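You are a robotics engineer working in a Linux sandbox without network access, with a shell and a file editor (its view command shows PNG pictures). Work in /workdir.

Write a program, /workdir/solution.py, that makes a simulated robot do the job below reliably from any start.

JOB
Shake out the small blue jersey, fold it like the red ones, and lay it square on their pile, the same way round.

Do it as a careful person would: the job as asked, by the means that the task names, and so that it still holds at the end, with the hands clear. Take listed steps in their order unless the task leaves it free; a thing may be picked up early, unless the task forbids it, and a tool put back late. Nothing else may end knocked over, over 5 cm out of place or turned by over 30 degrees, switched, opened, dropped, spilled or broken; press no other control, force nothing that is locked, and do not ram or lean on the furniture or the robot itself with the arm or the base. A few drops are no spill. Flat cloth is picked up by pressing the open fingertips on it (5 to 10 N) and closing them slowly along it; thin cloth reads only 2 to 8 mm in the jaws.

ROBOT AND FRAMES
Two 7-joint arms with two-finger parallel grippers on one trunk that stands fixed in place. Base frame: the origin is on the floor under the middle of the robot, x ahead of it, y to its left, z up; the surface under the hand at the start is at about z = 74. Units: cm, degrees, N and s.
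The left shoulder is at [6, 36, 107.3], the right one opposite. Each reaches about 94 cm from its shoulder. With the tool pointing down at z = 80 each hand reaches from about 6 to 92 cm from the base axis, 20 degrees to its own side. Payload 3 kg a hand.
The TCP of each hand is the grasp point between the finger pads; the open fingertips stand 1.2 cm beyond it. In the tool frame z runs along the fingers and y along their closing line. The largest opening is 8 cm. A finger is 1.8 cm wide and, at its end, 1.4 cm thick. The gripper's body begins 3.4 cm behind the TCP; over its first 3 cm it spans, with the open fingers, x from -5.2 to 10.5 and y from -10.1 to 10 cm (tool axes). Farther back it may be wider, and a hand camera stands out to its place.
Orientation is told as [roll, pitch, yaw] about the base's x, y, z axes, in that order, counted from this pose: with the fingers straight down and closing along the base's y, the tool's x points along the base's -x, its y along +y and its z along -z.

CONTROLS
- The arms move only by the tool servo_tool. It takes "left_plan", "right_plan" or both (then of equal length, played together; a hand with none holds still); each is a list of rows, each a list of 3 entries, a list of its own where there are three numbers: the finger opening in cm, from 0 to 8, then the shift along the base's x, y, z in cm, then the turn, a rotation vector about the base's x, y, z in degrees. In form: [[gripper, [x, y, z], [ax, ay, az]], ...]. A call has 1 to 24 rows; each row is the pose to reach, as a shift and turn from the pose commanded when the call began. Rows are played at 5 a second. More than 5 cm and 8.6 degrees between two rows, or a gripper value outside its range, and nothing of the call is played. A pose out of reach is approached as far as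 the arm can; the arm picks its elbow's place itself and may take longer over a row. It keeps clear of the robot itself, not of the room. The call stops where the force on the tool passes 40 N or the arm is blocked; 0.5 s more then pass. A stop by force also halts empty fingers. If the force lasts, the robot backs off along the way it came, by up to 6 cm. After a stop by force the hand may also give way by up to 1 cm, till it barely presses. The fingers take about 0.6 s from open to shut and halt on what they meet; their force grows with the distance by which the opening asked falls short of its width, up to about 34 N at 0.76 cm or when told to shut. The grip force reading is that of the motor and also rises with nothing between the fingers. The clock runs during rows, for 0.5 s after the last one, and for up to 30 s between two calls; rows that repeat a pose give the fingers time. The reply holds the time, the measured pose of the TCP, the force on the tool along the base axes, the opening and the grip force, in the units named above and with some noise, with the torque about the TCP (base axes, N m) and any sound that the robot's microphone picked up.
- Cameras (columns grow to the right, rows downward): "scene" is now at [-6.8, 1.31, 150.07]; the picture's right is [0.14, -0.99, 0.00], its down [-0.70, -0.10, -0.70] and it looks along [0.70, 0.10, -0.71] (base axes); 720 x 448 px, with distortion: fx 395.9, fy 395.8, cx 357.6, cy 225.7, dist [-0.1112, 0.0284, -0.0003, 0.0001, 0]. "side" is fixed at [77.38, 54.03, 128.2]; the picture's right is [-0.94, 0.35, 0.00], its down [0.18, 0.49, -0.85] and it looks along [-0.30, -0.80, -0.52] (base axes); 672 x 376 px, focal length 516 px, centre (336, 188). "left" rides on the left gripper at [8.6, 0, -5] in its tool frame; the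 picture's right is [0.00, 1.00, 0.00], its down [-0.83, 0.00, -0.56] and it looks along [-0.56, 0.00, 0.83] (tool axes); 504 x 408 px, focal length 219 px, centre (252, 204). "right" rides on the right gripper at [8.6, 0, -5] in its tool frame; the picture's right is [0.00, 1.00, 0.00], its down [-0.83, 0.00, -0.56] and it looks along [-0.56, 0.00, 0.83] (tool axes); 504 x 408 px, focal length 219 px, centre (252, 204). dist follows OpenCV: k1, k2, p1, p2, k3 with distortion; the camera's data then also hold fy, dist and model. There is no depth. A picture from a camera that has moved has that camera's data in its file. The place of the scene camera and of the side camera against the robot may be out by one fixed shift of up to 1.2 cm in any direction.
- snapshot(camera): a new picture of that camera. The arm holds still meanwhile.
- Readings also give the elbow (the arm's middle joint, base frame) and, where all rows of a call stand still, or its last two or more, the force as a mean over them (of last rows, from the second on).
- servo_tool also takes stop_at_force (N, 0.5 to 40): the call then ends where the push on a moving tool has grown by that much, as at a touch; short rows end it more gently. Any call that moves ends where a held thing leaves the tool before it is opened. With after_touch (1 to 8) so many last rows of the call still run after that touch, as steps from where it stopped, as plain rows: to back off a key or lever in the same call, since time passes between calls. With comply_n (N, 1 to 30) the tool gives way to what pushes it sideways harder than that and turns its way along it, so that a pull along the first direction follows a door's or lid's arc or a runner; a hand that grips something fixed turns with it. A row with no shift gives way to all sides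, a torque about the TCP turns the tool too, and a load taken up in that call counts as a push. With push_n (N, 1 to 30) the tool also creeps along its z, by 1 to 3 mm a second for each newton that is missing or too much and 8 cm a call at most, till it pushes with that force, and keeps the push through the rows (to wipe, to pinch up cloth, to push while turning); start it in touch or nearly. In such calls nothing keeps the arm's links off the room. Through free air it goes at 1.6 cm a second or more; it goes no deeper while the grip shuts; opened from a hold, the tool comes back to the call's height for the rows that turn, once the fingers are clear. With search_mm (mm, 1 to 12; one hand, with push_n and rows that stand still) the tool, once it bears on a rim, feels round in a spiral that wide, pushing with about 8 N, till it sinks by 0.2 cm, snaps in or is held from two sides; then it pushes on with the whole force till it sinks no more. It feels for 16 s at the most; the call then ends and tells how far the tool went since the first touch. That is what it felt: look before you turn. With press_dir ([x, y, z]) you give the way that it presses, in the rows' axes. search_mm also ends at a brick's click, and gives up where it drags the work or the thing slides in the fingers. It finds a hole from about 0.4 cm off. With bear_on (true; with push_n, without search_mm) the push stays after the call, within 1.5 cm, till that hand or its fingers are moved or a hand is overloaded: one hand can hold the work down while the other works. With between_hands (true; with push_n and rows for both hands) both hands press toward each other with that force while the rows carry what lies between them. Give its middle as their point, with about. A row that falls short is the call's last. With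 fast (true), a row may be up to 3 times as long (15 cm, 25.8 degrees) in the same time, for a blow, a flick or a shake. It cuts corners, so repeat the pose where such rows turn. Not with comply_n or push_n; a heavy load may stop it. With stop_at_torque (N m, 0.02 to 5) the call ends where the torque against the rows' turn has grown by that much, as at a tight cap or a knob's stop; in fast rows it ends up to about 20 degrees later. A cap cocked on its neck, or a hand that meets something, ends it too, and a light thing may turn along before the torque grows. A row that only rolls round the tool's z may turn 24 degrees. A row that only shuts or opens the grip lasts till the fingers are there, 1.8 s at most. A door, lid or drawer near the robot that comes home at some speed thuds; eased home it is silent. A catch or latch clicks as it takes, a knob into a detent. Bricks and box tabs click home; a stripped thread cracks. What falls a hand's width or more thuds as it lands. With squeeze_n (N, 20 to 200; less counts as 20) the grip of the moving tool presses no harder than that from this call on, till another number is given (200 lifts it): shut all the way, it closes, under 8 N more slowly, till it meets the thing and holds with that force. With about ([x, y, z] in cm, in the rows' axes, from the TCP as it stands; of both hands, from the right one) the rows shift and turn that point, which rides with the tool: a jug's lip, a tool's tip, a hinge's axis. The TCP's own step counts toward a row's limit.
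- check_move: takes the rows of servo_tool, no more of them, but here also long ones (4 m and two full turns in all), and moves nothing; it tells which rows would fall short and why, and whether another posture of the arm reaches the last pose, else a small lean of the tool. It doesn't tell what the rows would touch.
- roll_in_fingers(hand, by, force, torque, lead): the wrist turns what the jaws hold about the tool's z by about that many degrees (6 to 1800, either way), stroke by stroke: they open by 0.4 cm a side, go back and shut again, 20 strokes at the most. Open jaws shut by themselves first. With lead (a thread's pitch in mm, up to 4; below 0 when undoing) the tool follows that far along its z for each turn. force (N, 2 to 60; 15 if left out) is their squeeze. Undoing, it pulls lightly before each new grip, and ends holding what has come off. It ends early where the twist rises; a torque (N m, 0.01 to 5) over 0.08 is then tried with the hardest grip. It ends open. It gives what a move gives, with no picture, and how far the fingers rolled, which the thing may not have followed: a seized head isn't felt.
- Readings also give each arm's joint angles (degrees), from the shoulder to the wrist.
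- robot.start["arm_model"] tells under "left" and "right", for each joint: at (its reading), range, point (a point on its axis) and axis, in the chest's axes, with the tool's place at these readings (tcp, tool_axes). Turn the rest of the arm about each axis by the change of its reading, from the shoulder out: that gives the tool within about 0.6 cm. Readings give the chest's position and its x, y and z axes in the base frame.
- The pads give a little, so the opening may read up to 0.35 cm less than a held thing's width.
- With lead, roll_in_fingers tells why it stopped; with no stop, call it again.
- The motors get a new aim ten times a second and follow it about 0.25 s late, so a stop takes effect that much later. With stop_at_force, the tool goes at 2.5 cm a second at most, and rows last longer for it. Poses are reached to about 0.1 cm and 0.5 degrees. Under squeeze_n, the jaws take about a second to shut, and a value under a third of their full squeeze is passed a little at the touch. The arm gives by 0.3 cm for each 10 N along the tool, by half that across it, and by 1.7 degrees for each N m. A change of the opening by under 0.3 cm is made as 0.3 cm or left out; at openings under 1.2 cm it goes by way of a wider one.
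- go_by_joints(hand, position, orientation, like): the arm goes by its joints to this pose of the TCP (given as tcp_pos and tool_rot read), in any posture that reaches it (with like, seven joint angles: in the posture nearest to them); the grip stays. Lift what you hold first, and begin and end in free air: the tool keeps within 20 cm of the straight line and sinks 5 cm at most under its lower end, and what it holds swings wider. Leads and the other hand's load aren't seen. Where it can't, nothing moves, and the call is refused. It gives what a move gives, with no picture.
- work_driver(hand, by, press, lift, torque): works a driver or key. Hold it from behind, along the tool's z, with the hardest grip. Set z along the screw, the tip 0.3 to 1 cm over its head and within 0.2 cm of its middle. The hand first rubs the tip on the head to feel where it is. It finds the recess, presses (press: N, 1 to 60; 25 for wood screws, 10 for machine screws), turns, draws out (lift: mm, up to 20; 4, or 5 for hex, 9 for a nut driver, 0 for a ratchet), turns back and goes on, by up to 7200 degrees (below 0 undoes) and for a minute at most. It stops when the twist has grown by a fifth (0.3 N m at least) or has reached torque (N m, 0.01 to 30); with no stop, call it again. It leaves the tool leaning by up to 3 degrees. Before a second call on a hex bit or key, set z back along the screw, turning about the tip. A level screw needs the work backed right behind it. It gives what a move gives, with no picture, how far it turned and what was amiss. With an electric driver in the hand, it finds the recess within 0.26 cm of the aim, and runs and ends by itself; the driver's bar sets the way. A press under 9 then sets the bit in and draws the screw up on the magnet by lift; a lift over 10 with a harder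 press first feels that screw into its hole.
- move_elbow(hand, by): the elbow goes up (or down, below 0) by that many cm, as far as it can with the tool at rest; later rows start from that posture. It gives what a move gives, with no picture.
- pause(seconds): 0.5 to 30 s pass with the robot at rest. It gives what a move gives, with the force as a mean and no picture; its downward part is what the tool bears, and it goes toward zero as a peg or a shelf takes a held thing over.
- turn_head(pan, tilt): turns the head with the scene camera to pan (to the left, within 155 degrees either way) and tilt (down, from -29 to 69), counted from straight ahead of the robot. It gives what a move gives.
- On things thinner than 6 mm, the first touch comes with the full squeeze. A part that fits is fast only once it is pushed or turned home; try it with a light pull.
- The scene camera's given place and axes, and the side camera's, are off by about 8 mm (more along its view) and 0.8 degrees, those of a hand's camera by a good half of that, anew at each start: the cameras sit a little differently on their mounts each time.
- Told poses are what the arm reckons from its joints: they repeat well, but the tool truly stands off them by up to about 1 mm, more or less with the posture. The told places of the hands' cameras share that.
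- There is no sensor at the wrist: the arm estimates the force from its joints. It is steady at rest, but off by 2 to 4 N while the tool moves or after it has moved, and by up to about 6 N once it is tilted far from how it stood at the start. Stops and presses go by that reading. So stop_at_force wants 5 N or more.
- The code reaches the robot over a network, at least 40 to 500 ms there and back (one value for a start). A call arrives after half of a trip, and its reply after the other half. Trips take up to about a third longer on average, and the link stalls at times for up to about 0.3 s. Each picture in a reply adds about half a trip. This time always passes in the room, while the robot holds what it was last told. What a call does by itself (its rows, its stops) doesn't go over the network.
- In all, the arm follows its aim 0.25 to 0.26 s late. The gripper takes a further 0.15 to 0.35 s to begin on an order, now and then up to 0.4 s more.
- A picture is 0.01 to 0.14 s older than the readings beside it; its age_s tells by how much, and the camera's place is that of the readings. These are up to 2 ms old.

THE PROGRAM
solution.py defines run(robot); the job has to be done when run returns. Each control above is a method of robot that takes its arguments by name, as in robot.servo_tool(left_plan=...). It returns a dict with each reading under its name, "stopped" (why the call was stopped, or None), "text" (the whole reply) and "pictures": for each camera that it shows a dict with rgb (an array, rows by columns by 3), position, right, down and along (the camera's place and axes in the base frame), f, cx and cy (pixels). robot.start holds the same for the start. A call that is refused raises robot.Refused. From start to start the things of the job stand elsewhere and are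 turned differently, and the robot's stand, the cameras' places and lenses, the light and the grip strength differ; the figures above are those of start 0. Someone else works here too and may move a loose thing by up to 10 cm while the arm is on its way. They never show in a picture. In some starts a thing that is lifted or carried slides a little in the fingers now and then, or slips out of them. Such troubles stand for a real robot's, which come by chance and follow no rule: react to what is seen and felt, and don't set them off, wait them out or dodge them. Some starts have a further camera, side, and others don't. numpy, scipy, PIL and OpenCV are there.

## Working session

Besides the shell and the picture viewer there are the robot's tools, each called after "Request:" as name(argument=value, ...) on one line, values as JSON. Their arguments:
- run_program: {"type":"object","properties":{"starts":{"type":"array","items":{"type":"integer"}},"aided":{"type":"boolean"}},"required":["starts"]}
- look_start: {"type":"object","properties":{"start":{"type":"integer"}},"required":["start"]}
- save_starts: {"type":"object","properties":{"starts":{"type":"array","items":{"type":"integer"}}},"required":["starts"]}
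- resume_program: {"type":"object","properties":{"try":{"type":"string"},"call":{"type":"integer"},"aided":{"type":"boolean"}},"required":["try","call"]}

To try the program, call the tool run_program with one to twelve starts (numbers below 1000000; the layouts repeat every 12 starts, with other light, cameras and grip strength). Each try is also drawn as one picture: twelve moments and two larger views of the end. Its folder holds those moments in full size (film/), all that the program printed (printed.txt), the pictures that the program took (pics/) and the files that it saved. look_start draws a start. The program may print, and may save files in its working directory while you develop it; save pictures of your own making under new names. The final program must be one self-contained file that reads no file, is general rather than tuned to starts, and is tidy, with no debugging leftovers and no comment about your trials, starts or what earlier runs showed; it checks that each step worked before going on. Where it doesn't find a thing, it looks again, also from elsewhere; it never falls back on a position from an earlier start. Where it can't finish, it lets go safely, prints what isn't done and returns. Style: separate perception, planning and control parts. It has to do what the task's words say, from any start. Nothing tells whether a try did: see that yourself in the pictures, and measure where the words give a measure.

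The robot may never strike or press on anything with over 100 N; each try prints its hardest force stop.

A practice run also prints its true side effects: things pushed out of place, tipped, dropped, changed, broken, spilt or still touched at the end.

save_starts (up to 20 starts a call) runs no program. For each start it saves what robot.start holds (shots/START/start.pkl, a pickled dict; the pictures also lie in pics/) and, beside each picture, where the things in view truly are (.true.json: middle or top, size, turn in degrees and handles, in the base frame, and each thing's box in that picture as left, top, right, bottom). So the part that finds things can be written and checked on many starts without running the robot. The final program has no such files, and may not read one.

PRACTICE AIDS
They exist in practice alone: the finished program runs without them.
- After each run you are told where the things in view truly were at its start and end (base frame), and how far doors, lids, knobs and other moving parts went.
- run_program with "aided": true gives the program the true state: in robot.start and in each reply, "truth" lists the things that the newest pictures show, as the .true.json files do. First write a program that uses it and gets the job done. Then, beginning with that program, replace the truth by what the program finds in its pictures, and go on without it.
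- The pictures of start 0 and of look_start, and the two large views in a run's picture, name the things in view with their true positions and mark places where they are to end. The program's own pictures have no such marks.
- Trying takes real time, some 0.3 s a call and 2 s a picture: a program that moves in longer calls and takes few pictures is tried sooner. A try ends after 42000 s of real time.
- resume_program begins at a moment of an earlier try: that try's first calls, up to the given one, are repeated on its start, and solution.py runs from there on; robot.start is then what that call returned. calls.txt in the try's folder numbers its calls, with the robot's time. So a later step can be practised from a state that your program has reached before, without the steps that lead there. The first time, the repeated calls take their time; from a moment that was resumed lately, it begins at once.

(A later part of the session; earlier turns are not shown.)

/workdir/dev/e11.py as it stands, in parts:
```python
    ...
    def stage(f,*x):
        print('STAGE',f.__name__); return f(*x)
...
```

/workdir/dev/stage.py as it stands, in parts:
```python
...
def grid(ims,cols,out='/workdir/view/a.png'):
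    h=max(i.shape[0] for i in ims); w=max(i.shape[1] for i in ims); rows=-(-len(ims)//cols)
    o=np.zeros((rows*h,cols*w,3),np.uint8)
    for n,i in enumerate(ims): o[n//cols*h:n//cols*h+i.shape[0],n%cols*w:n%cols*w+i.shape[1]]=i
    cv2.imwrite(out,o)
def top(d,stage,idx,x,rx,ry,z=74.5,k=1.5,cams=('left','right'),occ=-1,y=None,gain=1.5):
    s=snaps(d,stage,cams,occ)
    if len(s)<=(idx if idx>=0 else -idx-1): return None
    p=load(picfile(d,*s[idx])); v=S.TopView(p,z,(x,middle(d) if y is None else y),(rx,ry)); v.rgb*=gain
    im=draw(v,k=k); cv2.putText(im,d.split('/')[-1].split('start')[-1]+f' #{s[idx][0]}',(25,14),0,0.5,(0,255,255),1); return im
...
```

Request:
run_program(starts=[60,61,62,63,64,65,66,67,68,69,70,71], aided=true)

```text
start 60: the program ran to its end; ended at 369 s after 188 calls; force stops 0; side effects: none; picture: runs/026_start60/film.png
truly, at the start (base frame, cm): small blue jersey middle [69.5, 1.0, 76.2], its own corners (two of the hem, then the upper outer ends) [[63.6, -0.8, 74.2], [62.0, 4.6, 74.2], [71.2, 4.2, 75.4], [76.9, 1.1, 75.7]], the middle of its top edge [68.2, 13.1, 74.2], 20% lying open; folded red jersey middle [67.5, -40.6, 77.8], turned -89.0 degrees; folded red jersey middle [67.0, -41.0, 75.3], turned -91.0 degrees
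truly, at the end (base frame, cm): small blue jersey middle [66.7, -40.4, 80.6], its own corners (two of the hem, then the upper outer ends) [[73.2, -45.3, 80.4], [72.6, -35.0, 80.4], [69.4, -44.6, 81.2], [69.8, -36.9, 80.5]], the middle of its top edge [75.3, -40.2, 79.7], 22% lying open; hall light switch middle [55.0, -59.6, 110.9], turned to 50.0 degrees (shut 0.0, open 50.0); folded red jersey middle [68.3, -40.6, 77.8], turned -89.0 degrees; folded red jersey middle [68.1, -40.9, 75.3], turned -90.0 degrees
truly, parts that move: hall light switch turns from 0 (shut) to 50 (open) degrees: 50 at the start, 50 to 50 on the way, 50 at the end

start 61: the program ran to its end; ended at 726 s after 413 calls; force stops 0; side effects: none; picture: runs/026_start61/film.png
truly, at the start (base frame, cm): small blue jersey middle [63.2, 9.1, 76.2], its own corners (two of the hem, then the upper outer ends) [[57.1, 10.1, 74.2], [57.9, 15.6, 74.2], [66.1, 11.3, 75.4], [69.9, 5.9, 75.7]], the middle of its top edge [67.2, 20.6, 74.2], 20% lying open; folded red jersey middle [62.5, -35.6, 77.8], turned -89.0 degrees; folded red jersey middle [62.0, -36.0, 75.3], turned -91.0 degrees; hall light switch middle [50.0, -54.6, 110.9], turned to 50.0 degrees (shut 0.0, open 50.0)
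truly, at the end (base frame, cm): small blue jersey middle [61.5, -35.8, 80.6], its own corners (two of the hem, then the upper outer ends) [[69.2, -37.9, 79.7], [68.7, -32.6, 80.8], [62.7, -45.2, 79.1], [62.9, -30.8, 81.6]], the middle of its top edge [70.0, -34.5, 80.5], 23% lying open; hall light switch middle [50.0, -54.6, 110.9], turned to 50.0 degrees (shut 0.0, open 50.0); folded red jersey middle [62.9, -35.6, 77.8], turned -88.0 degrees; folded red jersey middle [62.7, -35.8, 75.3], turned -90.0 degrees
truly, parts that move: hall light switch turns from 0 (shut) to 50 (open) degrees: 50 at the start, 50 to 50 on the way, 50 at the end

start 62: the program ran to its end; ended at 700 s after 404 calls; force stops 0; side effects: none; picture: runs/026_start62/film.png
truly, at the start (base frame, cm): small blue jersey middle [64.5, -6.6, 76.2], its own corners (two of the hem, then the upper outer ends) [[58.3, -6.2, 74.2], [58.6, -0.7, 74.2], [67.2, -4.2, 75.4], [71.5, -9.1, 75.7]], the middle of its top edge [67.4, 5.2, 74.2], 20% lying open; folded red jersey middle [67.5, -50.6, 77.8], turned -89.0 degrees; folded red jersey middle [67.0, -51.0, 75.3], turned -91.0 degrees
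truly, at the end (base frame, cm): small blue jersey middle [67.6, -50.6, 80.7], its own corners (two of the hem, then the upper outer ends) [[75.7, -56.4, 80.0], [72.2, -47.5, 79.6], [67.2, -60.2, 79.0], [70.1, -46.7, 80.7]], the middle of its top edge [75.7, -49.5, 79.7], 22% lying open; folded red jersey middle [68.7, -50.6, 77.8], turned -89.0 degrees; hall light switch middle [55.0, -69.6, 110.9], turned to 50.0 degrees (shut 0.0, open 50.0); folded red jersey middle [68.6, -50.8, 75.3], turned -91.0 degrees
truly, parts that move: hall light switch turns from 0 (shut) to 50 (open) degrees: 50 at the start, 50 to 50 on the way, 50 at the end

start 63: the program ran to its end; ended at 348 s after 194 calls; force stops 0; side effects: none; picture: runs/026_start63/film.png
truly, at the start (base frame, cm): small blue jersey middle [68.1, -4.0, 76.2], its own corners (two of the hem, then the upper outer ends) [[62.0, -4.6, 74.2], [61.6, 1.0, 74.2], [70.5, -1.3, 75.4], [75.4, -5.5, 75.7]], the middle of its top edge [69.4, 8.1, 74.2], 20% lying open; hall light switch middle [55.0, -59.6, 110.9], turned to 50.0 degrees (shut 0.0, open 50.0); folded red jersey middle [67.5, -40.6, 77.8], turned -89.0 degrees; folded red jersey middle [67.0, -41.0, 75.3], turned -91.0 degrees
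truly, at the end (base frame, cm): small blue jersey middle [66.4, -40.7, 80.6], its own corners (two of the hem, then the upper outer ends) [[73.9, -43.0, 80.3], [71.0, -35.9, 80.6], [71.2, -45.2, 80.8], [69.7, -36.7, 80.6]], the middle of its top edge [75.2, -39.8, 79.7], 23% lying open; hall light switch middle [55.0, -59.6, 110.9], turned to 50.0 degrees (shut 0.0, open 50.0); folded red jersey middle [68.1, -40.6, 77.8], turned -87.0 degrees; folded red jersey middle [67.9, -40.9, 75.3], turned -90.0 degrees
truly, parts that move: hall light switch turns from 0 (shut) to 50 (open) degrees: 50 at the start, 50 to 50 on the way, 50 at the end

start 64: the program ran to its end; ended at 359 s after 198 calls; force stops 0; side effects: none; picture: runs/026_start64/film.png
truly, at the start (base frame, cm): small blue jersey middle [72.6, -5.1, 76.2], its own corners (two of the hem, then the upper outer ends) [[66.5, -6.1, 74.2], [65.6, -0.6, 74.2], [74.7, -2.1, 75.4], [80.0, -5.9, 75.7]], the middle of its top edge [72.9, 7.1, 74.2], 20% lying open; folded red jersey middle [72.5, -40.6, 77.8], turned -89.0 degrees; folded red jersey middle [72.0, -41.0, 75.3], turned -91.0 degrees; hall light switch middle [60.0, -59.6, 110.9], turned to 50.0 degrees (shut 0.0, open 50.0)
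truly, at the end (base frame, cm): small blue jersey middle [71.9, -40.6, 80.8], its own corners (two of the hem, then the upper outer ends) [[78.9, -47.2, 80.2], [78.3, -33.7, 80.9], [76.0, -46.9, 81.0], [74.1, -35.3, 82.1]], the middle of its top edge [79.4, -40.3, 80.1], 23% lying open; hall light switch middle [60.0, -59.6, 110.9], turned to 50.0 degrees (shut 0.0, open 50.0); folded red jersey middle [73.1, -40.7, 77.8], turned -89.0 degrees; folded red jersey middle [73.0, -41.0, 75.3], turned -90.0 degrees
truly, parts that move: hall light switch turns from 0 (shut) to 50 (open) degrees: 50 at the start, 50 to 50 on the way, 50 at the end

start 65: the program ran to its end; ended at 323 s after 191 calls; force stops 0; side effects: none; picture: runs/026_start65/film.png
truly, at the start (base frame, cm): small blue jersey middle [76.5, -13.6, 76.2], its own corners (two of the hem, then the upper outer ends) [[70.3, -13.0, 74.2], [70.9, -7.5, 74.2], [79.3, -11.4, 75.4], [83.3, -16.5, 75.7]], the middle of its top edge [79.9, -2.0, 74.2], 20% lying open; folded red jersey middle [72.5, -50.6, 77.8], turned -89.0 degrees; folded red jersey middle [72.0, -51.0, 75.3], turned -91.0 degrees; hall light switch middle [60.0, -69.6, 110.9], turned to 50.0 degrees (shut 0.0, open 50.0)
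truly, at the end (base frame, cm): small blue jersey middle [73.0, -50.0, 80.7], its own corners (two of the hem, then the upper outer ends) [[80.1, -53.8, 80.5], [77.5, -44.2, 80.0], [77.7, -51.8, 80.2], [76.8, -46.9, 80.8]], the middle of its top edge [82.2, -50.6, 80.0], 22% lying open; hall light switch middle [60.0, -69.6, 110.9], turned to 50.0 degrees (shut 0.0, open 50.0); folded red jersey middle [74.1, -50.2, 77.8], turned -88.0 degrees; folded red jersey middle [74.0, -50.4, 75.3], turned -90.0 degrees
truly, parts that move: hall light switch turns from 0 (shut) to 50 (open) degrees: 50 at the start, 50 to 50 on the way, 50 at the end

start 66: the program ran to its end; ended at 338 s after 185 calls; force stops 0; side effects: none; picture: runs/026_start66/film.png
truly, at the start (base frame, cm): small blue jersey middle [71.1, 1.9, 76.2], its own corners (two of the hem, then the upper outer ends) [[65.3, 3.9, 74.2], [67.2, 9.2, 74.2], [74.4, 3.5, 75.4], [77.1, -2.5, 75.7]], the middle of its top edge [77.2, 12.4, 74.2], 20% lying open; folded red jersey middle [67.5, -35.6, 77.8], turned -89.0 degrees; hall light switch middle [55.0, -54.6, 110.9], turned to 50.0 degrees (shut 0.0, open 50.0); folded red jersey middle [67.0, -36.0, 75.3], turned -91.0 degrees
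truly, at the end (base frame, cm): small blue jersey middle [67.7, -35.5, 80.7], its own corners (two of the hem, then the upper outer ends) [[73.4, -42.2, 80.9], [74.1, -31.1, 80.2], [72.3, -37.6, 80.1], [70.9, -30.8, 81.1]], the middle of its top edge [77.6, -34.4, 79.9], 22% lying open; hall light switch middle [55.0, -54.6, 110.9], turned to 50.0 degrees (shut 0.0, open 50.0); folded red jersey middle [68.7, -35.4, 77.8], turned -88.0 degrees; folded red jersey middle [68.6, -35.7, 75.3], turned -90.0 degrees
truly, parts that move: hall light switch turns from 0 (shut) to 50 (open) degrees: 50 at the start, 50 to 50 on the way, 50 at the end

start 67: the program ran to its end; ended at 376 s after 198 calls; force stops 0; side effects: none; picture: runs/026_start67/film.png
truly, at the start (base frame, cm): small blue jersey middle [69.5, 3.6, 76.2], its own corners (two of the hem, then the upper outer ends) [[63.7, 5.8, 74.2], [65.7, 11.0, 74.2], [72.8, 5.1, 75.4], [75.4, -0.9, 75.7]], the middle of its top edge [75.9, 14.0, 74.2], 20% lying open; folded red jersey middle [67.5, -40.6, 77.8], turned -89.0 degrees; hall light switch middle [55.0, -59.6, 110.9], turned to 50.0 degrees (shut 0.0, open 50.0); folded red jersey middle [67.0, -41.0, 75.3], turned -91.0 degrees
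truly, at the end (base frame, cm): small blue jersey middle [66.8, -40.2, 80.5], its own corners (two of the hem, then the upper outer ends) [[74.5, -43.9, 80.7], [72.9, -36.2, 80.4], [70.3, -46.4, 80.3], [70.2, -35.2, 80.7]], the middle of its top edge [76.0, -38.9, 80.5], 24% lying open; hall light switch middle [55.0, -59.6, 110.9], turned to 50.0 degrees (shut 0.0, open 50.0); folded red jersey middle [68.2, -40.3, 77.8], turned -88.0 degrees; folded red jersey middle [68.0, -40.6, 75.3], turned -90.0 degrees
truly, parts that move: hall light switch turns from 0 (shut) to 50 (open) degrees: 50 at the start, 50 to 50 on the way, 50 at the end

start 68: the program ran to its end; ended at 316 s after 191 calls; force stops 0; side effects: none; picture: runs/026_start68/film.png
truly, at the start (base frame, cm): small blue jersey middle [70.9, -9.1, 76.2], its own corners (two of the hem, then the upper outer ends) [[64.7, -9.5, 74.2], [64.4, -3.9, 74.2], [73.3, -6.4, 75.4], [78.1, -10.8, 75.7]], the middle of its top edge [72.4, 2.9, 74.2], 20% lying open; folded red jersey middle [67.5, -50.6, 77.8], turned -89.0 degrees; folded red jersey middle [67.0, -51.0, 75.3], turned -91.0 degrees
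truly, at the end (base frame, cm): small blue jersey middle [67.1, -50.5, 80.6], its own corners (two of the hem, then the upper outer ends) [[74.3, -56.4, 80.7], [73.1, -46.1, 80.4], [72.5, -52.6, 80.2], [69.9, -45.3, 81.4]], the middle of its top edge [77.2, -50.9, 79.6], 23% lying open; folded red jersey middle [68.5, -50.5, 77.8], turned -87.0 degrees; hall light switch middle [55.0, -69.6, 110.9], turned to 50.0 degrees (shut 0.0, open 50.0); folded red jersey middle [68.4, -50.6, 75.3], turned -90.0 degrees
truly, parts that move: hall light switch turns from 0 (shut) to 50 (open) degrees: 50 at the start, 50 to 50 on the way, 50 at the end

start 69: the program ran to its end; ended at 336 s after 188 calls; force stops 0; side effects: none; picture: runs/026_start69/film.png
truly, at the start (base frame, cm): small blue jersey middle [66.6, 2.4, 76.2], its own corners (two of the hem, then the upper outer ends) [[60.9, 4.8, 74.2], [63.0, 9.9, 74.2], [70.0, 3.9, 75.4], [72.5, -2.2, 75.7]], the middle of its top edge [73.2, 12.7, 74.2], 20% lying open; folded red jersey middle [62.5, -35.6, 77.8], turned -89.0 degrees; folded red jersey middle [62.0, -36.0, 75.3], turned -91.0 degrees
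truly, at the end (base frame, cm): small blue jersey middle [62.5, -35.9, 80.7], its own corners (two of the hem, then the upper outer ends) [[68.2, -42.1, 80.7], [67.8, -32.2, 80.7], [67.2, -38.9, 80.8], [67.2, -30.3, 80.7]], the middle of its top edge [71.7, -37.6, 79.8], 22% lying open; hall light switch middle [50.0, -54.6, 110.9], turned to 50.0 degrees (shut 0.0, open 50.0); folded red jersey middle [63.7, -36.0, 77.8], turned -89.0 degrees; folded red jersey middle [63.6, -36.3, 75.3], turned -91.0 degrees
truly, parts that move: hall light switch turns from 0 (shut) to 50 (open) degrees: 50 at the start, 50 to 50 on the way, 50 at the end

start 70: the program ran to its end; ended at 658 s after 341 calls; force stops 0; side effects: none; picture: runs/026_start70/film.png
truly, at the start (base frame, cm): small blue jersey middle [65.7, 4.0, 76.2], its own corners (two of the hem, then the upper outer ends) [[59.7, 5.2, 74.2], [60.9, 10.7, 74.2], [68.8, 5.9, 75.4], [72.3, 0.4, 75.7]], the middle of its top edge [70.5, 15.2, 74.2], 19% lying open; hall light switch middle [55.0, -59.6, 110.9], turned to 50.0 degrees (shut 0.0, open 50.0); folded red jersey middle [67.5, -40.6, 77.8], turned -89.0 degrees; folded red jersey middle [67.0, -41.0, 75.3], turned -91.0 degrees
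truly, at the end (base frame, cm): small blue jersey middle [67.1, -39.5, 80.6], its own corners (two of the hem, then the upper outer ends) [[74.8, -46.4, 79.9], [73.6, -33.8, 80.3], [69.1, -44.3, 81.8], [69.8, -35.7, 81.3]], the middle of its top edge [75.8, -38.9, 79.7], 22% lying open; hall light switch middle [55.0, -59.6, 110.9], turned to 50.0 degrees (shut 0.0, open 50.0); folded red jersey middle [68.4, -39.5, 77.8], turned -89.0 degrees; folded red jersey middle [68.3, -39.9, 75.3], turned -90.0 degrees
truly, parts that move: hall light switch turns from 0 (shut) to 50 (open) degrees: 50 at the start, 50 to 50 on the way, 50 at the end

start 71: the program ran to its end; ended at 399 s after 192 calls; force stops 0; side effects: none; picture: runs/026_start71/film.png
truly, at the start (base frame, cm): small blue jersey middle [76.1, -5.9, 76.2], its own corners (two of the hem, then the upper outer ends) [[69.9, -5.4, 74.2], [70.5, 0.2, 74.2], [78.9, -3.6, 75.4], [83.0, -8.7, 75.7]], the middle of its top edge [79.5, 5.8, 74.2], 19% lying open; folded red jersey middle [72.5, -50.6, 77.8], turned -89.0 degrees; hall light switch middle [60.0, -69.6, 110.9], turned to 50.0 degrees (shut 0.0, open 50.0); folded red jersey middle [72.0, -51.0, 75.3], turned -91.0 degrees
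truly, at the end (base frame, cm): small blue jersey middle [73.1, -49.8, 80.7], its own corners (two of the hem, then the upper outer ends) [[81.4, -55.5, 81.3], [79.2, -46.4, 80.6], [76.8, -52.3, 80.7], [76.6, -44.8, 80.7]], the middle of its top edge [82.4, -49.3, 79.8], 22% lying open; folded red jersey middle [73.6, -49.4, 77.8], turned -88.0 degrees; hall light switch middle [60.0, -69.6, 110.9], turned to 50.0 degrees (shut 0.0, open 50.0); folded red jersey middle [73.5, -49.7, 75.3], turned -90.0 degrees
truly, parts that move: hall light switch turns from 0 (shut) to 50 (open) degrees: 50 at the start, 50 to 50 on the way, 50 at the end
```

```bash
cd /workdir; mkdir -p keep/026; for k in $(seq 60 71); do cp -r runs/026_start$k keep/026/$k; done; ls keep/026/60 | head -5; for k in $(seq 60 71); do echo "== $k"; grep -E "^JUDGE|Setback|Done|done|see_packet \[|  see_stack|Traceback|camera error|drawn|tucked" keep/026/$k/log.txt | grep -v "STAGE\|->" | awk '/drawn|tucked/{printf "%s;",$0; next}{print}' | cut -c1-330; done
```

```text
calls.txt
film
film.png
log.txt
pics
== 60
camera error {'left': 0.0, 'right': np.float64(-0.40000000000009095)}
  tucked right;  tucked left;  drawn across 9.0;  drawn aslant 26.4;  drawn across 15.0;  drawn aslant 24.5;  see_packet [72.8  2.2] [17.2 18.4] 0.0 fill 0.93 jut 0.4 print 87 [10.1 16.5] [-1.7  0.4] 8 over 
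JUDGE None
  see_packet [72.8  2.2] [17.2 18.4] 0.0 fill 0.93 jut 0.4 print 88 [10.1 16.6] [-1.7  0.5] 8 over 
  see_stack [44.7  2.1] [17.2 18.6] 0.0 fill 0.95 jut 0.4 print 87 [10.  16.2] [-1.6  0.4] 3 over [-0.6  0.6 -0.6  0.2]
JUDGE None
  see_stack [ 67.8 -40.9] [17.1 18.7] 0.8 fill 0.95 jut 0.4 print 78 [ 9.9 16.2] [-1.6  0.3] 4 over [-1.2  0.8  0.   0.2]
  see_stack [ 67.8 -40.9] [17.2 18.8] 0.0 fill 0.95 jut 0.4 print 78 [ 9.9 16.1] [-1.6  0.3] 4 over [-0.5  0.5 -0.5  0.5]
Done.
== 61
camera error {'left': 0.0, 'right': np.float64(-0.6000000000000796)}
  tucked right;  tucked left;  drawn across 11.9;  drawn aslant 27.5;  drawn across 10.9;  drawn aslant 26.0;  see_packet [72.6  7.2] [17.2 19.2] 0.0 fill 0.88 jut 1.6 print 84 [ 9.7 16. ] [-2.3 -0.2] 0 over 
JUDGE None
  see_packet [72.5  7.3] [17.1 19.3] 2.2 fill 0.88 jut 1.6 print 83 [ 9.7 16. ] [-2.2 -0.2] -2 over 
  see_stack [44.5  7. ] [17.2 19.6] 0.0 fill 0.88 jut 2.0 print 84 [ 9.7 16.1] [-2.2  0. ] -2 over [-0.4  1.5 -0.3  0.6]
JUDGE a part of the jersey sticks out
Setback: a part of the jersey sticks out.
camera error {'left': 0.0, 'right': np.float64(-0.6000000000000796)}
  tucked right;  tucked left;  drawn across 13.9;  drawn aslant 27.7;  drawn across 10.0;  drawn aslant 25.6;  see_packet [73.9  9. ] [17.2 20. ] 0.0 fill 0.84 jut 1.4 print 70 [ 9.4 16.3] [-3.4  0.3] 4 over 
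JUDGE None
  see_packet [73.7  8.9] [17.2 19.8] 0.0 fill 0.85 jut 1.4 print 73 [ 9.6 16.4] [-3.4  0.3] 4 over 
  see_stack [45.8  8.6] [17.1 19.7] -2.5 fill 0.84 jut 1.6 print 71 [ 9.4 16. ] [-3.2  1.1] 6 over [-0.8  1.5 -0.1  0.8]
JUDGE the jersey is not folded square
  see_stack [ 63.  -36.2] [17.2 19.8] 0.0 fill 0.83 jut 1.6 print 65 [ 9.4 16.2] [-3.3  1. ] 7 over [-1.2  1.7  0.3  0.6]
  see_stack [ 63.  -36.1] [17.2 19.8] 0.0 fill 0.83 jut 1.4 print 64 [ 9.4 16.1] [-3.3  0.9] 7 over [-0.3  1.1 -0.5  1.3]
Not quite done: the jersey is not folded square.
== 62
camera error {'left': 0.0, 'right': np.float64(-0.20000000000010232)}
  tucked right;  tucked left;  drawn across 13.2;  drawn aslant 24.5;  drawn across 9.0;  drawn aslant 25.0;  see_packet [72.6 -0.3] [17.1 19.2] 2.1 fill 0.9 jut 1.8 print 72 [ 9.4 16. ] [-2.5  0.7] 0 over 
JUDGE None
  see_packet [72.6 -0.2] [17.1 19.3] 2.3 fill 0.9 jut 1.7 print 74 [ 9.5 16.1] [-2.4  0.7] 0 over 
  see_stack [43.2 -0.4] [16.8 19.2] 0.0 fill 0.89 jut 1.8 print 73 [ 9.2 15.6] [-1.8  0.9] 7 over [-0.5  1.1 -0.6  0.9]
JUDGE a part of the jersey sticks out
Setback: a part of the jersey sticks out.
camera error {'left': 0.0, 'right': np.float64(-0.20000000000010232)}
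  tucked right;  tucked left;  drawn across 14.8;  drawn aslant 27.1;  drawn across 9.9;  drawn aslant 24.5;  see_packet [72.4  0.3] [17.3 18.7] 1.5 fill 0.89 jut 1.3 print 75 [ 9.6 15.9] [-2.7  0.4] 2 over 
JUDGE None
  see_packet [72.4  0.2] [17.6 18.6] 0.0 fill 0.88 jut 1.2 print 74 [ 9.6 15.9] [-2.6  0.4] 4 over 
  see_stack [43.6  0.1] [17.4 19. ] 0.0 fill 0.88 jut 2.0 print 77 [ 9.5 15.7] [-2.5  0.6] 5 over [-0.1  0.9 -0.5  0.5]
JUDGE a part of the jersey sticks out
  see_stack [ 68.2 -50.5] [17.4 19. ] 0.0 fill 0.89 jut 2.0 print 77 [ 9.5 15.7] [-2.4  0.6] 5 over [-1.3  0.9  0.7  0.7]
  see_stack [ 68.2 -50.4] [17.3 19.2] 1.6 fill 0.88 jut 2.2 print 78 [ 9.6 15.7] [-2.5  0.7] 3 over [-0.3  0.9 -0.3  0.9]
Not quite done: a part of the jersey sticks out.
== 63
camera error {'left': 0.0, 'right': np.float64(-0.5000000000000853)}
  tucked right;  tucked left;  drawn across 12.9;  drawn aslant 28.0;  drawn across 10.6;  drawn aslant 24.5;  see_packet [72.2  2.8] [17.2 18.4] 0.0 fill 0.91 jut 1.4 print 81 [ 9.7 16.5] [-1.1 -0. ] 8 over 
JUDGE None
  see_packet [72.5  3. ] [17.1 18.5] 2.0 fill 0.91 jut 1.2 print 83 [ 9.8 16.6] [-1.2 -0.1] 5 over 
  see_stack [44.1  2.5] [17.  18.8] 0.0 fill 0.94 jut 0.6 print 82 [ 9.5 15.7] [-1.1  0.3] 2 over [-0.5  1.  -0.7  0.2]
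JUDGE None
  see_stack [ 67.8 -41.2] [16.9 19. ] 3.5 fill 0.94 jut 0.6 print 78 [ 9.5 15.8] [-1.2  0.3] 2 over [-0.7  1.1 -0.1  0.2]
  see_stack [ 67.8 -41.1] [16.9 18.9] 3.4 fill 0.94 jut 0.5 print 79 [ 9.5 15.8] [-1.2  0.3] 2 over [-0.7  0.5 -0.6  0.6]
Done.
== 64
camera error {'left': 0.0, 'right': np.float64(0.3999999999998636)}
  tucked right;  tucked left;  drawn across 9.0;  drawn aslant 25.6;  drawn across 14.8;  drawn aslant 25.6;  see_packet [73.5  3.5] [17.3 18.2] -1.4 fill 0.91 jut 0.5 print 87 [10.1 16.8] [-2.6  0.3] 1 over 
JUDGE None
  see_packet [73.4  3.7] [17.3 18.3] -1.4 fill 0.9 jut 0.5 print 86 [ 9.9 16.6] [-2.5  0.3] 1 over 
  see_stack [46.2  3.5] [17.5 18.4] -6.7 fill 0.91 jut 0.7 print 76 [ 9.6 15.9] [-2.9  0.2] 3 over [-0.5  0.8  0.2  0.2]
JUDGE None
  see_stack [ 72.9 -41.7] [17.4 18.4] -2.9 fill 0.92 jut 0.7 print 72 [ 9.5 15.8] [-2.9  0.3] 2 over [-1.4  0.9  0.8  0. ]
  see_stack [ 72.9 -41.7] [17.5 18.5] -2.8 fill 0.91 jut 0.7 print 72 [ 9.6 15.8] [-3.   0.3] 2 over [-0.3  0.4 -0.2  0.5]
Done.
== 65
camera error {'left': 0.0, 'right': np.float64(-0.30000000000009663)}
  tucked right;  tucked left;  drawn across 10.7;  drawn aslant 25.1;  drawn across 14.1;  drawn aslant 24.5;  see_packet [73.6 -1.2] [17.1 18.8] -2.7 fill 0.9 jut 1.3 print 82 [10.1 16.3] [-0.6 -0.8] -2 over 
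JUDGE None
  see_packet [73.7 -1.1] [17.1 18.9] -2.7 fill 0.9 jut 1.4 print 81 [10.1 16.3] [-0.6 -0.8] -2 over 
  see_stack [46.7  0.3] [16.6 18.3] -4.0 fill 0.94 jut 0.7 print 80 [ 9.5 16. ] [-0.7 -0.7] -4 over [-1.2  0.5 -0.4  0.3]
JUDGE None
  see_stack [ 74.6 -50.5] [16.8 18.6] 0.0 fill 0.92 jut 0.8 print 77 [ 9.5 16.2] [-0.6 -0.6] -3 over [-2.2  0.8  1.3  0.5]
  see_stack [ 74.6 -50.6] [16.8 18.6] 0.0 fill 0.93 jut 0.6 print 77 [ 9.7 16. ] [-0.7 -0.5] 0 over [-0.8  0.6 -0.8  0.5]
Done.
== 66
camera error {'left': 0.0, 'right': np.float64(-0.20000000000010232)}
  tucked right;  tucked left;  drawn across 10.9;  drawn aslant 24.5;  drawn across 10.9;  drawn aslant 24.5;  see_packet [73.7  8. ] [16.  18.6] 0.0 fill 0.91 jut 1.2 print 74 [ 9.7 15.5] [-0.4 -0.1] 3 over 
JUDGE None
  see_packet [73.7  8.1] [16.  18.6] 0.0 fill 0.91 jut 1.0 print 74 [ 9.7 15.5] [-0.4 -0.1] 3 over 
  see_stack [47.3  8.5] [16.7 19. ] 0.0 fill 0.92 jut 1.0 print 81 [ 9.6 15.2] [-0.6  0.1] 3 over [-1.4  0.6  0.   0.8]
JUDGE None
  see_stack [ 69.6 -35.2] [16.7 19.1] 3.8 fill 0.92 jut 0.8 print 77 [ 9.6 15.3] [-0.5  0. ] 2 over [-2.4  0.8  1.2  1. ]
  see_stack [ 69.5 -35.2] [16.8 19. ] 4.4 fill 0.92 jut 0.7 print 78 [ 9.7 15.3] [-0.6 -0. ] 1 over [-0.6  0.7 -0.6  0.7]
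Done.
== 67
camera error {'left': 0.0, 'right': np.float64(-1.0000000000000568)}
  tucked right;  tucked left;  drawn across 13.6;  drawn aslant 27.6;  drawn across 10.1;  drawn aslant 24.5;  see_packet [73.3  3.2] [17.6 19.4] 0.0 fill 0.88 jut 1.0 print 74 [10.  16.5] [-3.   0.8] 4 over 
JUDGE None
  see_packet [73.3  3.3] [17.6 19.4] 0.0 fill 0.91 jut 1.0 print 82 [10.1 16.2] [-2.9  0.7] 4 over 
  see_stack [44.9  3.8] [18.  19.9] -1.8 fill 0.91 jut 0.9 print 83 [ 9.7 15.8] [-3.2  0.7] 2 over [-0.3  1.   0.1  1.1]
JUDGE None
  see_stack [ 68.1 -40.1] [18. 20.] 0.0 fill 0.91 jut 0.8 print 81 [ 9.7 15.9] [-3.2  0.8] 3 over [-1.1  0.7  0.7  1.5]
  see_stack [ 68.1 -40.1] [18. 20.] 0.0 fill 0.91 jut 1.0 print 81 [ 9.7 16. ] [-3.3  0.7] 2 over [-0.   1.1 -0.2  1.1]
Not quite done: the jersey's collar does not lie on its hem.
== 68
camera error {'left': 0.0, 'right': np.float64(-0.30000000000009663)}
  tucked right;  tucked left;  drawn across 11.8;  drawn aslant 25.5;  drawn across 14.2;  drawn aslant 24.5;  see_packet [73.9 -0.2] [17.  19.4] 0.0 fill 0.88 jut 1.4 print 80 [ 9.8 16.4] [-1.  -0.7] 1 over 
JUDGE None
  see_packet [73.9 -0.2] [16.8 19.2] 0.0 fill 0.9 jut 1.5 print 82 [10.1 16.4] [-0.9 -0.7] 2 over 
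  see_stack [46.4  0.8] [17. 20.] 0.0 fill 0.89 jut 1.2 print 80 [ 9.5 15.6] [-0.7 -1.4] 0 over [-0.7  0.7 -0.4  1.5]
JUDGE None
  see_stack [ 68.9 -50.1] [16.9 19.7] 1.8 fill 0.9 jut 1.0 print 79 [ 9.6 15.7] [-0.6 -1.2] 0 over [-1.8  0.9  0.7  1.2]
  see_stack [ 68.9 -50.1] [17.  19.8] 2.2 fill 0.9 jut 1.1 print 78 [ 9.6 15.6] [-0.6 -1.2] 1 over [-0.5  1.  -0.5  1.1]
Done.
== 69
camera error {'left': 0.0, 'right': np.float64(-0.6000000000000796)}
  tucked right;  tucked left;  drawn across 9.5;  drawn aslant 24.5;  drawn across 15.0;  drawn aslant 24.5;  see_packet [73.   6.7] [16.8 19.4] 0.0 fill 0.9 jut 1.4 print 82 [ 9.7 15.9] [-0.6 -1.2] -2 over 
JUDGE None
  see_packet [73.1  6.8] [17.  19.4] 0.0 fill 0.89 jut 1.4 print 81 [ 9.6 16.1] [-0.6 -1.3] -2 over 
  see_stack [45.1  6.6] [16.5 19.1] -5.4 fill 0.93 jut 1.0 print 80 [ 9.6 15.5] [-0.7 -0.9] -2 over [-0.6  0.9 -0.4  0.6]
JUDGE None
  see_stack [ 63.9 -36.8] [16.5 19.1] -4.0 fill 0.93 jut 0.8 print 76 [ 9.6 15.6] [-0.5 -1. ] 1 over [-1.8  1.3  0.6  0.2]
  see_stack [ 63.8 -36.7] [16.7 19. ] -2.8 fill 0.93 jut 0.7 print 76 [ 9.6 15.7] [-0.7 -0.9] -2 over [-0.7  0.9 -0.7  0.7]
Done.
== 70
camera error {'left': 0.0, 'right': np.float64(-0.30000000000009663)}
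  tucked right;  tucked left;  drawn across 11.7;  drawn aslant 26.3;  drawn across 12.2;  drawn aslant 24.5;Setback: the right hand holds no cloth.
camera error {'left': 0.0, 'right': np.float64(-0.30000000000009663)}
  tucked right;  tucked left;  drawn across 13.1;  drawn aslant 27.1;  drawn across 9.0;  drawn aslant 24.5;  see_packet [73.2  2.7] [17.4 17.6] -3.9 fill 0.92 jut 0.6 print 74 [ 9.1 16.2] [-2.5 -0.1] 4 over 
JUDGE None
  see_packet [73.2  2.6] [17.2 17.6] -3.7 fill 0.92 jut 0.6 print 75 [ 9.1 16.1] [-2.5 -0.1] 3 over 
  see_stack [46.4  5.4] [17.1 18.2] -3.9 fill 0.93 jut 0.9 print 86 [ 9.7 16. ] [-1.9 -0.3] 1 over [-0.7  0.3 -0.2  0.3]
JUDGE None
  see_stack [ 68.6 -39.1] [17.1 18.2] 2.1 fill 0.93 jut 0.8 print 84 [ 9.7 16. ] [-1.9 -0.2] 1 over [-0.7 -0.9  0.9  1.5]
  see_stack [ 68.6 -39.2] [17.1 18.3] 2.6 fill 0.93 jut 0.9 print 85 [ 9.7 16. ] [-1.9 -0.3] 0 over [-0.6  0.4 -0.5  0.3]
Done.
== 71
camera error {'left': 0.0, 'right': np.float64(-1.1368683772161603e-13)}
  tucked right;  tucked left;  drawn across 12.0;  drawn aslant 26.1;  drawn across 11.2;  drawn aslant 24.5;  see_packet [74.5  0.6] [17.4 18.8] -5.9 fill 0.89 jut 1.5 print 86 [10.5 16.4] [-1.   0.1] 3 over 
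JUDGE None
  see_packet [74.7  1.1] [17.6 18.6] 0.0 fill 0.89 jut 1.2 print 89 [10.6 16.5] [-1.1 -0.3] -3 over 
  see_stack [48.3  3.8] [16.7 18.9] -7.9 fill 0.94 jut 0.7 print 85 [10.  15.8] [-1.4  0.4] 2 over [-1.1  0.8 -0.1  0.4]
JUDGE None
  see_stack [ 74.5 -49.5] [16.8 18.8] 0.0 fill 0.94 jut 0.7 print 83 [10.  15.8] [-1.4  0.5] 1 over [-2.   0.   1.1  1.7]
  see_stack [ 74.5 -49.5] [16.8 18.8] 0.0 fill 0.94 jut 0.5 print 84 [10.2 15.8] [-1.5  0.4] 1 over [-0.8  0.6 -0.6  0.6]
Done.
```

```bash
cd /workdir; cat > /tmp/a.py <<'E'
exec(open('/workdir/dev/stage.py').read())
PILE={0:(67.5,-40.6),1:(62.5,-35.6),2:(67.5,-50.6),3:(67.5,-40.6),4:(72.5,-40.6),5:(72.5,-50.6),6:(67.5,-35.6),7:(67.5,-40.6),8:(67.5,-50.6),9:(62.5,-35.6),10:(67.5,-40.6),11:(72.5,-50.6)}
grid([top(f'/workdir/keep/026/{k}','see_stack',0,PILE[k%12][0]+1,14,14,z=80.5,k=2.7,y=PILE[k%12][1]) for k in range(60,72)],4)
E
python3 /tmp/a.py
```

```text
(no output)
```

View /workdir/view/a.png

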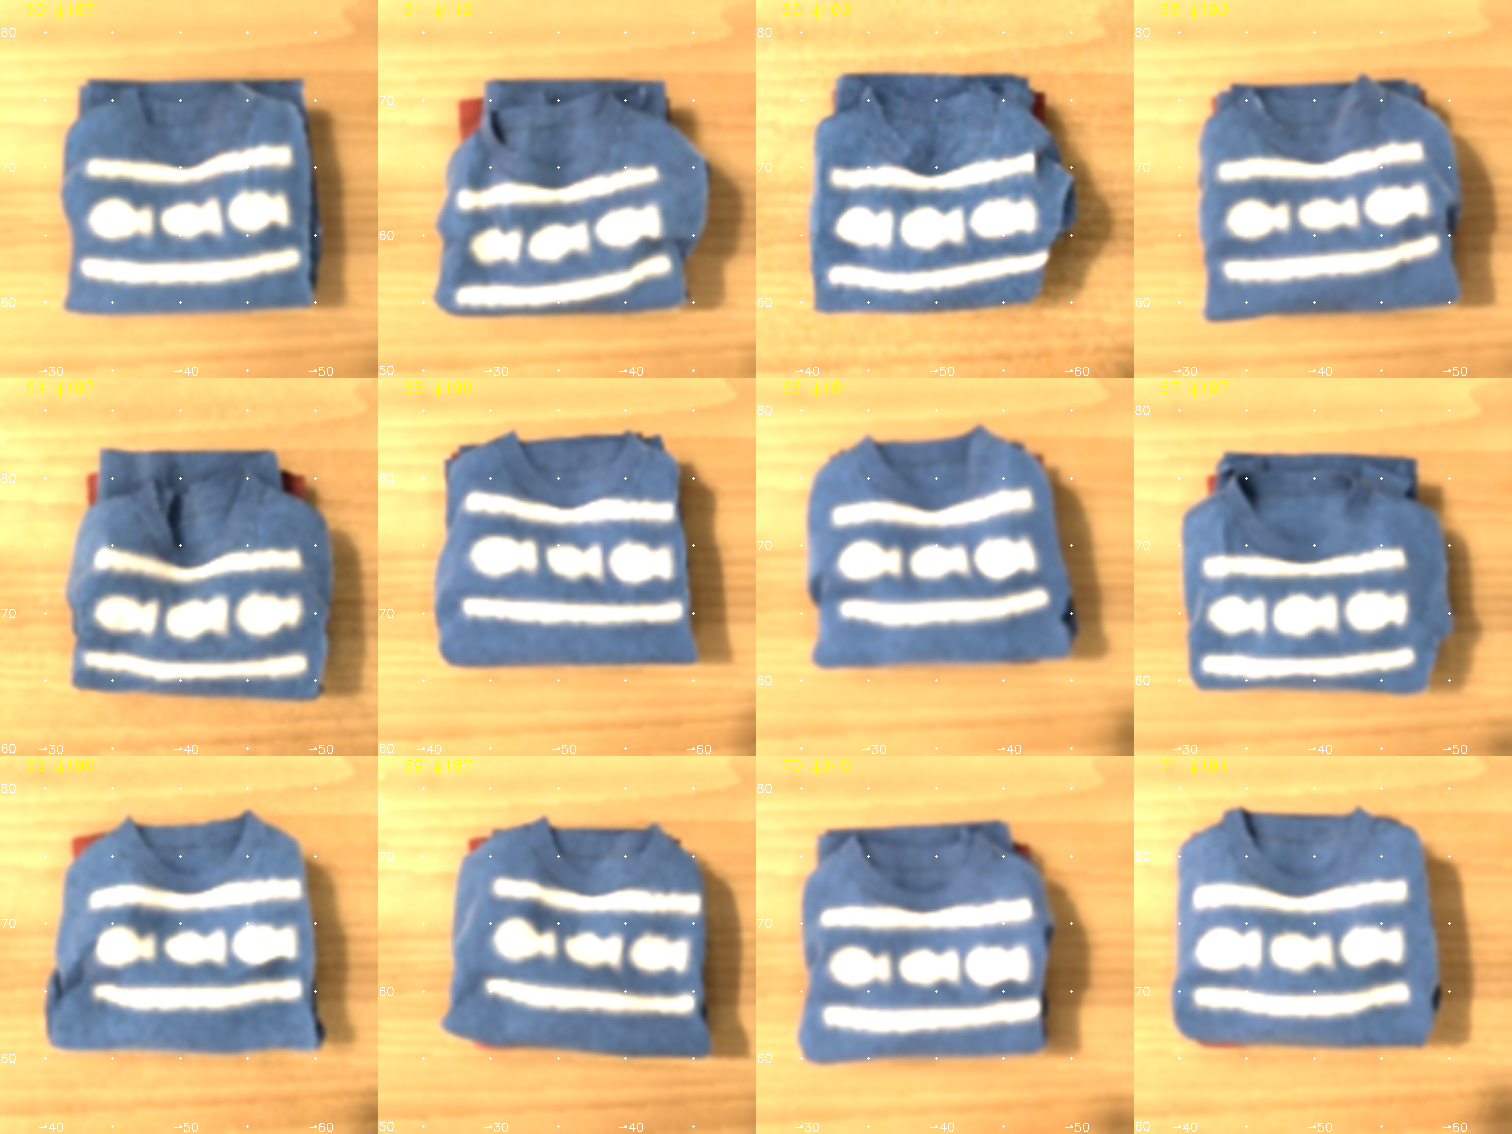

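```bash
cd /workdir; for k in 61 62 60 63; do echo "== $k"; awk '/STAGE fold_sleeve right/{f=1} /STAGE fold_in_half/{f=0} f' keep/026/$k/log.txt | grep -E "w  R|^  R|drawn|STAGE fold_sl|^  L" | cut -c1-150; done
```

```text
== 61
STAGE fold_sleeve right End(tip=array([ 48. , -19.3]), inward=array([0.7, 0.7])) 8.1 
      w  R [ 9.7 11.5 11.6 11.6 11.3 10.6  9.4  9.1  9.1  9.   8.3  7.5  7.2  0.   0.   0. ]
      w  R [ 9.5 10.9 11.  10.8 10.5  9.9  9.   8.7  8.6  8.4  7.9  7.3  0.   0.   0.   0. ]
      w  R [ 9.5 10.7 10.8 10.4 10.1  9.4  8.6  8.5  8.5  8.2  7.7  7.3  0.   0.   0.   0. ]
  drawn across 10.9
      w  R [8.9 9.5 9.6 9.5 9.1 8.3 8.4 8.5 8.4 8.  7.7 0.  0.  0.  0.  0. ]
      w  R [8.3 8.7 8.6 8.6 8.3 8.  8.4 8.5 8.4 8.2 0.  0.  0.  0.  0.  0. ]
  drawn aslant 26.0
  L [8.9 9.5 9.3 9.  8.7 8.5 8.4 8.7 8.7 8.4 8.  7.7 7.9 7.8 7.7 7.7]
  R [8.9 9.1 9.2 9.  8.5 8.2 8.6 8.7 8.7 8.4 8.1 7.7 7.6 7.2 7.1 6.7]
STAGE fold_sleeve right End(tip=array([ 47.5, -17.1]), inward=array([0.7, 0.7])) 8.1 
      w  R [10.  10.8 11.4 11.6 11.1 10.2  9.1  8.8  8.9  8.7  8.2  6.9  0.   0.   0.   0. ]
      w  R [ 9.6 10.6 10.9 10.8 10.3  9.2  8.5  8.2  8.5  8.5  7.8  0.   0.   0.   0.   0. ]
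  drawn across 10.0
      w  R [9.  9.3 9.3 9.4 8.7 7.8 7.7 8.  0.  0.  0.  0.  0.  0.  0.  0. ]
      w  R [8.4 8.8 8.7 8.4 7.5 7.2 7.3 0.  0.  0.  0.  0.  0.  0.  0.  0. ]
  drawn aslant 25.6
  L [9.2 9.3 9.2 8.9 8.7 8.6 9.1 9.2 9.1 8.8 8.1 8.  7.8 7.7 7.4 7.1]
  R [9.2 9.2 9.3 8.6 8.1 7.6 7.7 8.  7.9 8.  7.8 7.5 7.2 6.7 6.6 6.1]
== 62
STAGE fold_sleeve right End(tip=array([ 50. , -27.2]), inward=array([0.7, 0.7])) 8.0 
      w  R [ 9.2 10.9 11.3 11.3 11.  10.2  8.5  7.5  7.8  8.   7.8  7.5  6.7  6.1  6.   6.4]
  drawn across 9.0
      w  R [7.6 8.3 8.9 9.2 9.2 8.8 7.3 7.1 7.2 7.4 7.4 7.1 6.7 6.1 6.2 6.4]
      w  R [7.4 7.9 8.5 8.8 8.8 8.4 7.3 7.1 7.2 7.2 7.2 7.1 6.7 6.1 6.2 6.4]
  drawn aslant 25.0
  L [8.4 8.4 8.4 8.3 8.3 8.4 9.  9.1 9.1 9.1 8.8 8.8 8.8 8.7 8.7 8.4]
  R [8.4 9.2 9.7 9.5 8.9 7.4 7.4 7.7 7.7 7.9 7.8 7.6 7.2 6.7 6.9 7.2]
STAGE fold_sleeve right End(tip=array([ 47.8, -26.4]), inward=array([0.8, 0.5])) 8.0 
      w  R [10.5 11.2 11.  10.7 10.4  9.7  9.2  8.7  8.6  8.6  8.3  7.2  5.9  5.4  4.8  3.3]
      w  R [10.1 10.6 10.4 10.1  9.8  9.3  8.8  8.1  8.2  8.3  8.1  7.2  5.9  5.4  4.9  3.3]
  drawn across 9.9
      w  R [7.9 8.4 8.2 7.9 8.  7.5 7.  6.7 7.  7.3 7.3 7.  5.9 5.6 4.8 3.3]
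  drawn aslant 24.5
  L [8.  8.2 8.5 8.6 8.5 8.6 8.6 8.7 8.8 8.9 8.8 8.3 8.2 8.1 8.1 7.8]
  R [9.2 9.  8.7 8.8 8.5 7.8 7.5 7.6 8.1 8.2 7.8 7.1 6.8 6.3 5.8 5.4]
== 60
STAGE fold_sleeve right End(tip=array([ 47.4, -23.3]), inward=array([0.8, 0.6])) 8.1 
      w  R [ 9.7 10.9 11.5 11.7 11.3 10.2  9.8 10.2 10.2 10.2 10.1  9.7  9.3  8.7  8.5  8.2]
      w  R [8.7 9.1 9.1 9.1 9.3 9.6 9.6 9.8 9.8 9.8 9.9 9.5 9.1 8.7 8.1 0. ]
      w  R [8.3 8.3 8.3 8.5 8.5 8.8 8.8 9.  9.  9.  9.3 8.9 8.9 8.3 0.  0. ]
      w  R [7.9 7.9 8.1 8.1 8.1 8.2 8.4 8.4 8.8 9.  8.9 8.7 8.7 0.  0.  0. ]
  drawn across 15.0
      w  R [7.9 8.1 8.1 8.1 8.1 8.4 8.4 8.6 8.8 9.  9.1 8.7 8.9 8.7 8.5 0. ]
  drawn aslant 24.5
  L [8.8 8.6 8.  8.  7.9 8.1 8.3 8.5 8.7 8.6 8.4 8.2 8.4 8.2 8.3 8.1]
  R [8.  8.2 8.2 8.2 8.3 8.5 8.5 8.9 8.9 9.  9.  9.  8.8 8.8 8.7 8.3]
== 63
STAGE fold_sleeve right End(tip=array([ 45.7, -24. ]), inward=array([0.8, 0.6])) 8.1 
      w  R [ 9.6 10.3 10.3 10.1  9.8  9.4  9.2  9.3  9.3  9.2  8.8  8.4  7.9  7.5  7.2  6.8]
      w  R [9.  9.5 9.5 9.1 8.8 8.4 8.3 8.7 8.7 8.8 8.8 8.5 8.1 7.5 7.2 0. ]
  drawn across 10.6
      w  R [7.6 7.7 7.5 7.5 7.8 8.  8.3 8.5 8.5 8.8 8.8 8.5 8.1 7.5 7.2 0. ]
  drawn aslant 24.5
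  L [8.3 8.3 8.2 8.  7.8 8.1 8.5 8.8 9.  9.  8.9 8.9 8.8 8.6 8.6 8.3]
  R [8.5 8.3 8.2 8.4 8.5 8.7 8.9 9.  9.  9.1 9.1 8.9 8.4 7.8 7.5 6.9]
```

```bash
cd /workdir; cat > /tmp/a.py <<'E'
exec(open('/workdir/dev/stage.py').read())
ims=[]
for k,occ in [(61,2),(61,5),(62,2),(62,5),(60,2),(63,2),(64,2),(65,2),(66,2),(67,2),(68,2),(69,2),(70,5),(71,2)]:
    ims.append(top(f'/workdir/keep/026/{k}','see_back',0,64,21,13,z=74.7,k=1.9,occ=occ))
grid(ims,7)
E
python3 /tmp/a.py
```

```text
(no output)
```

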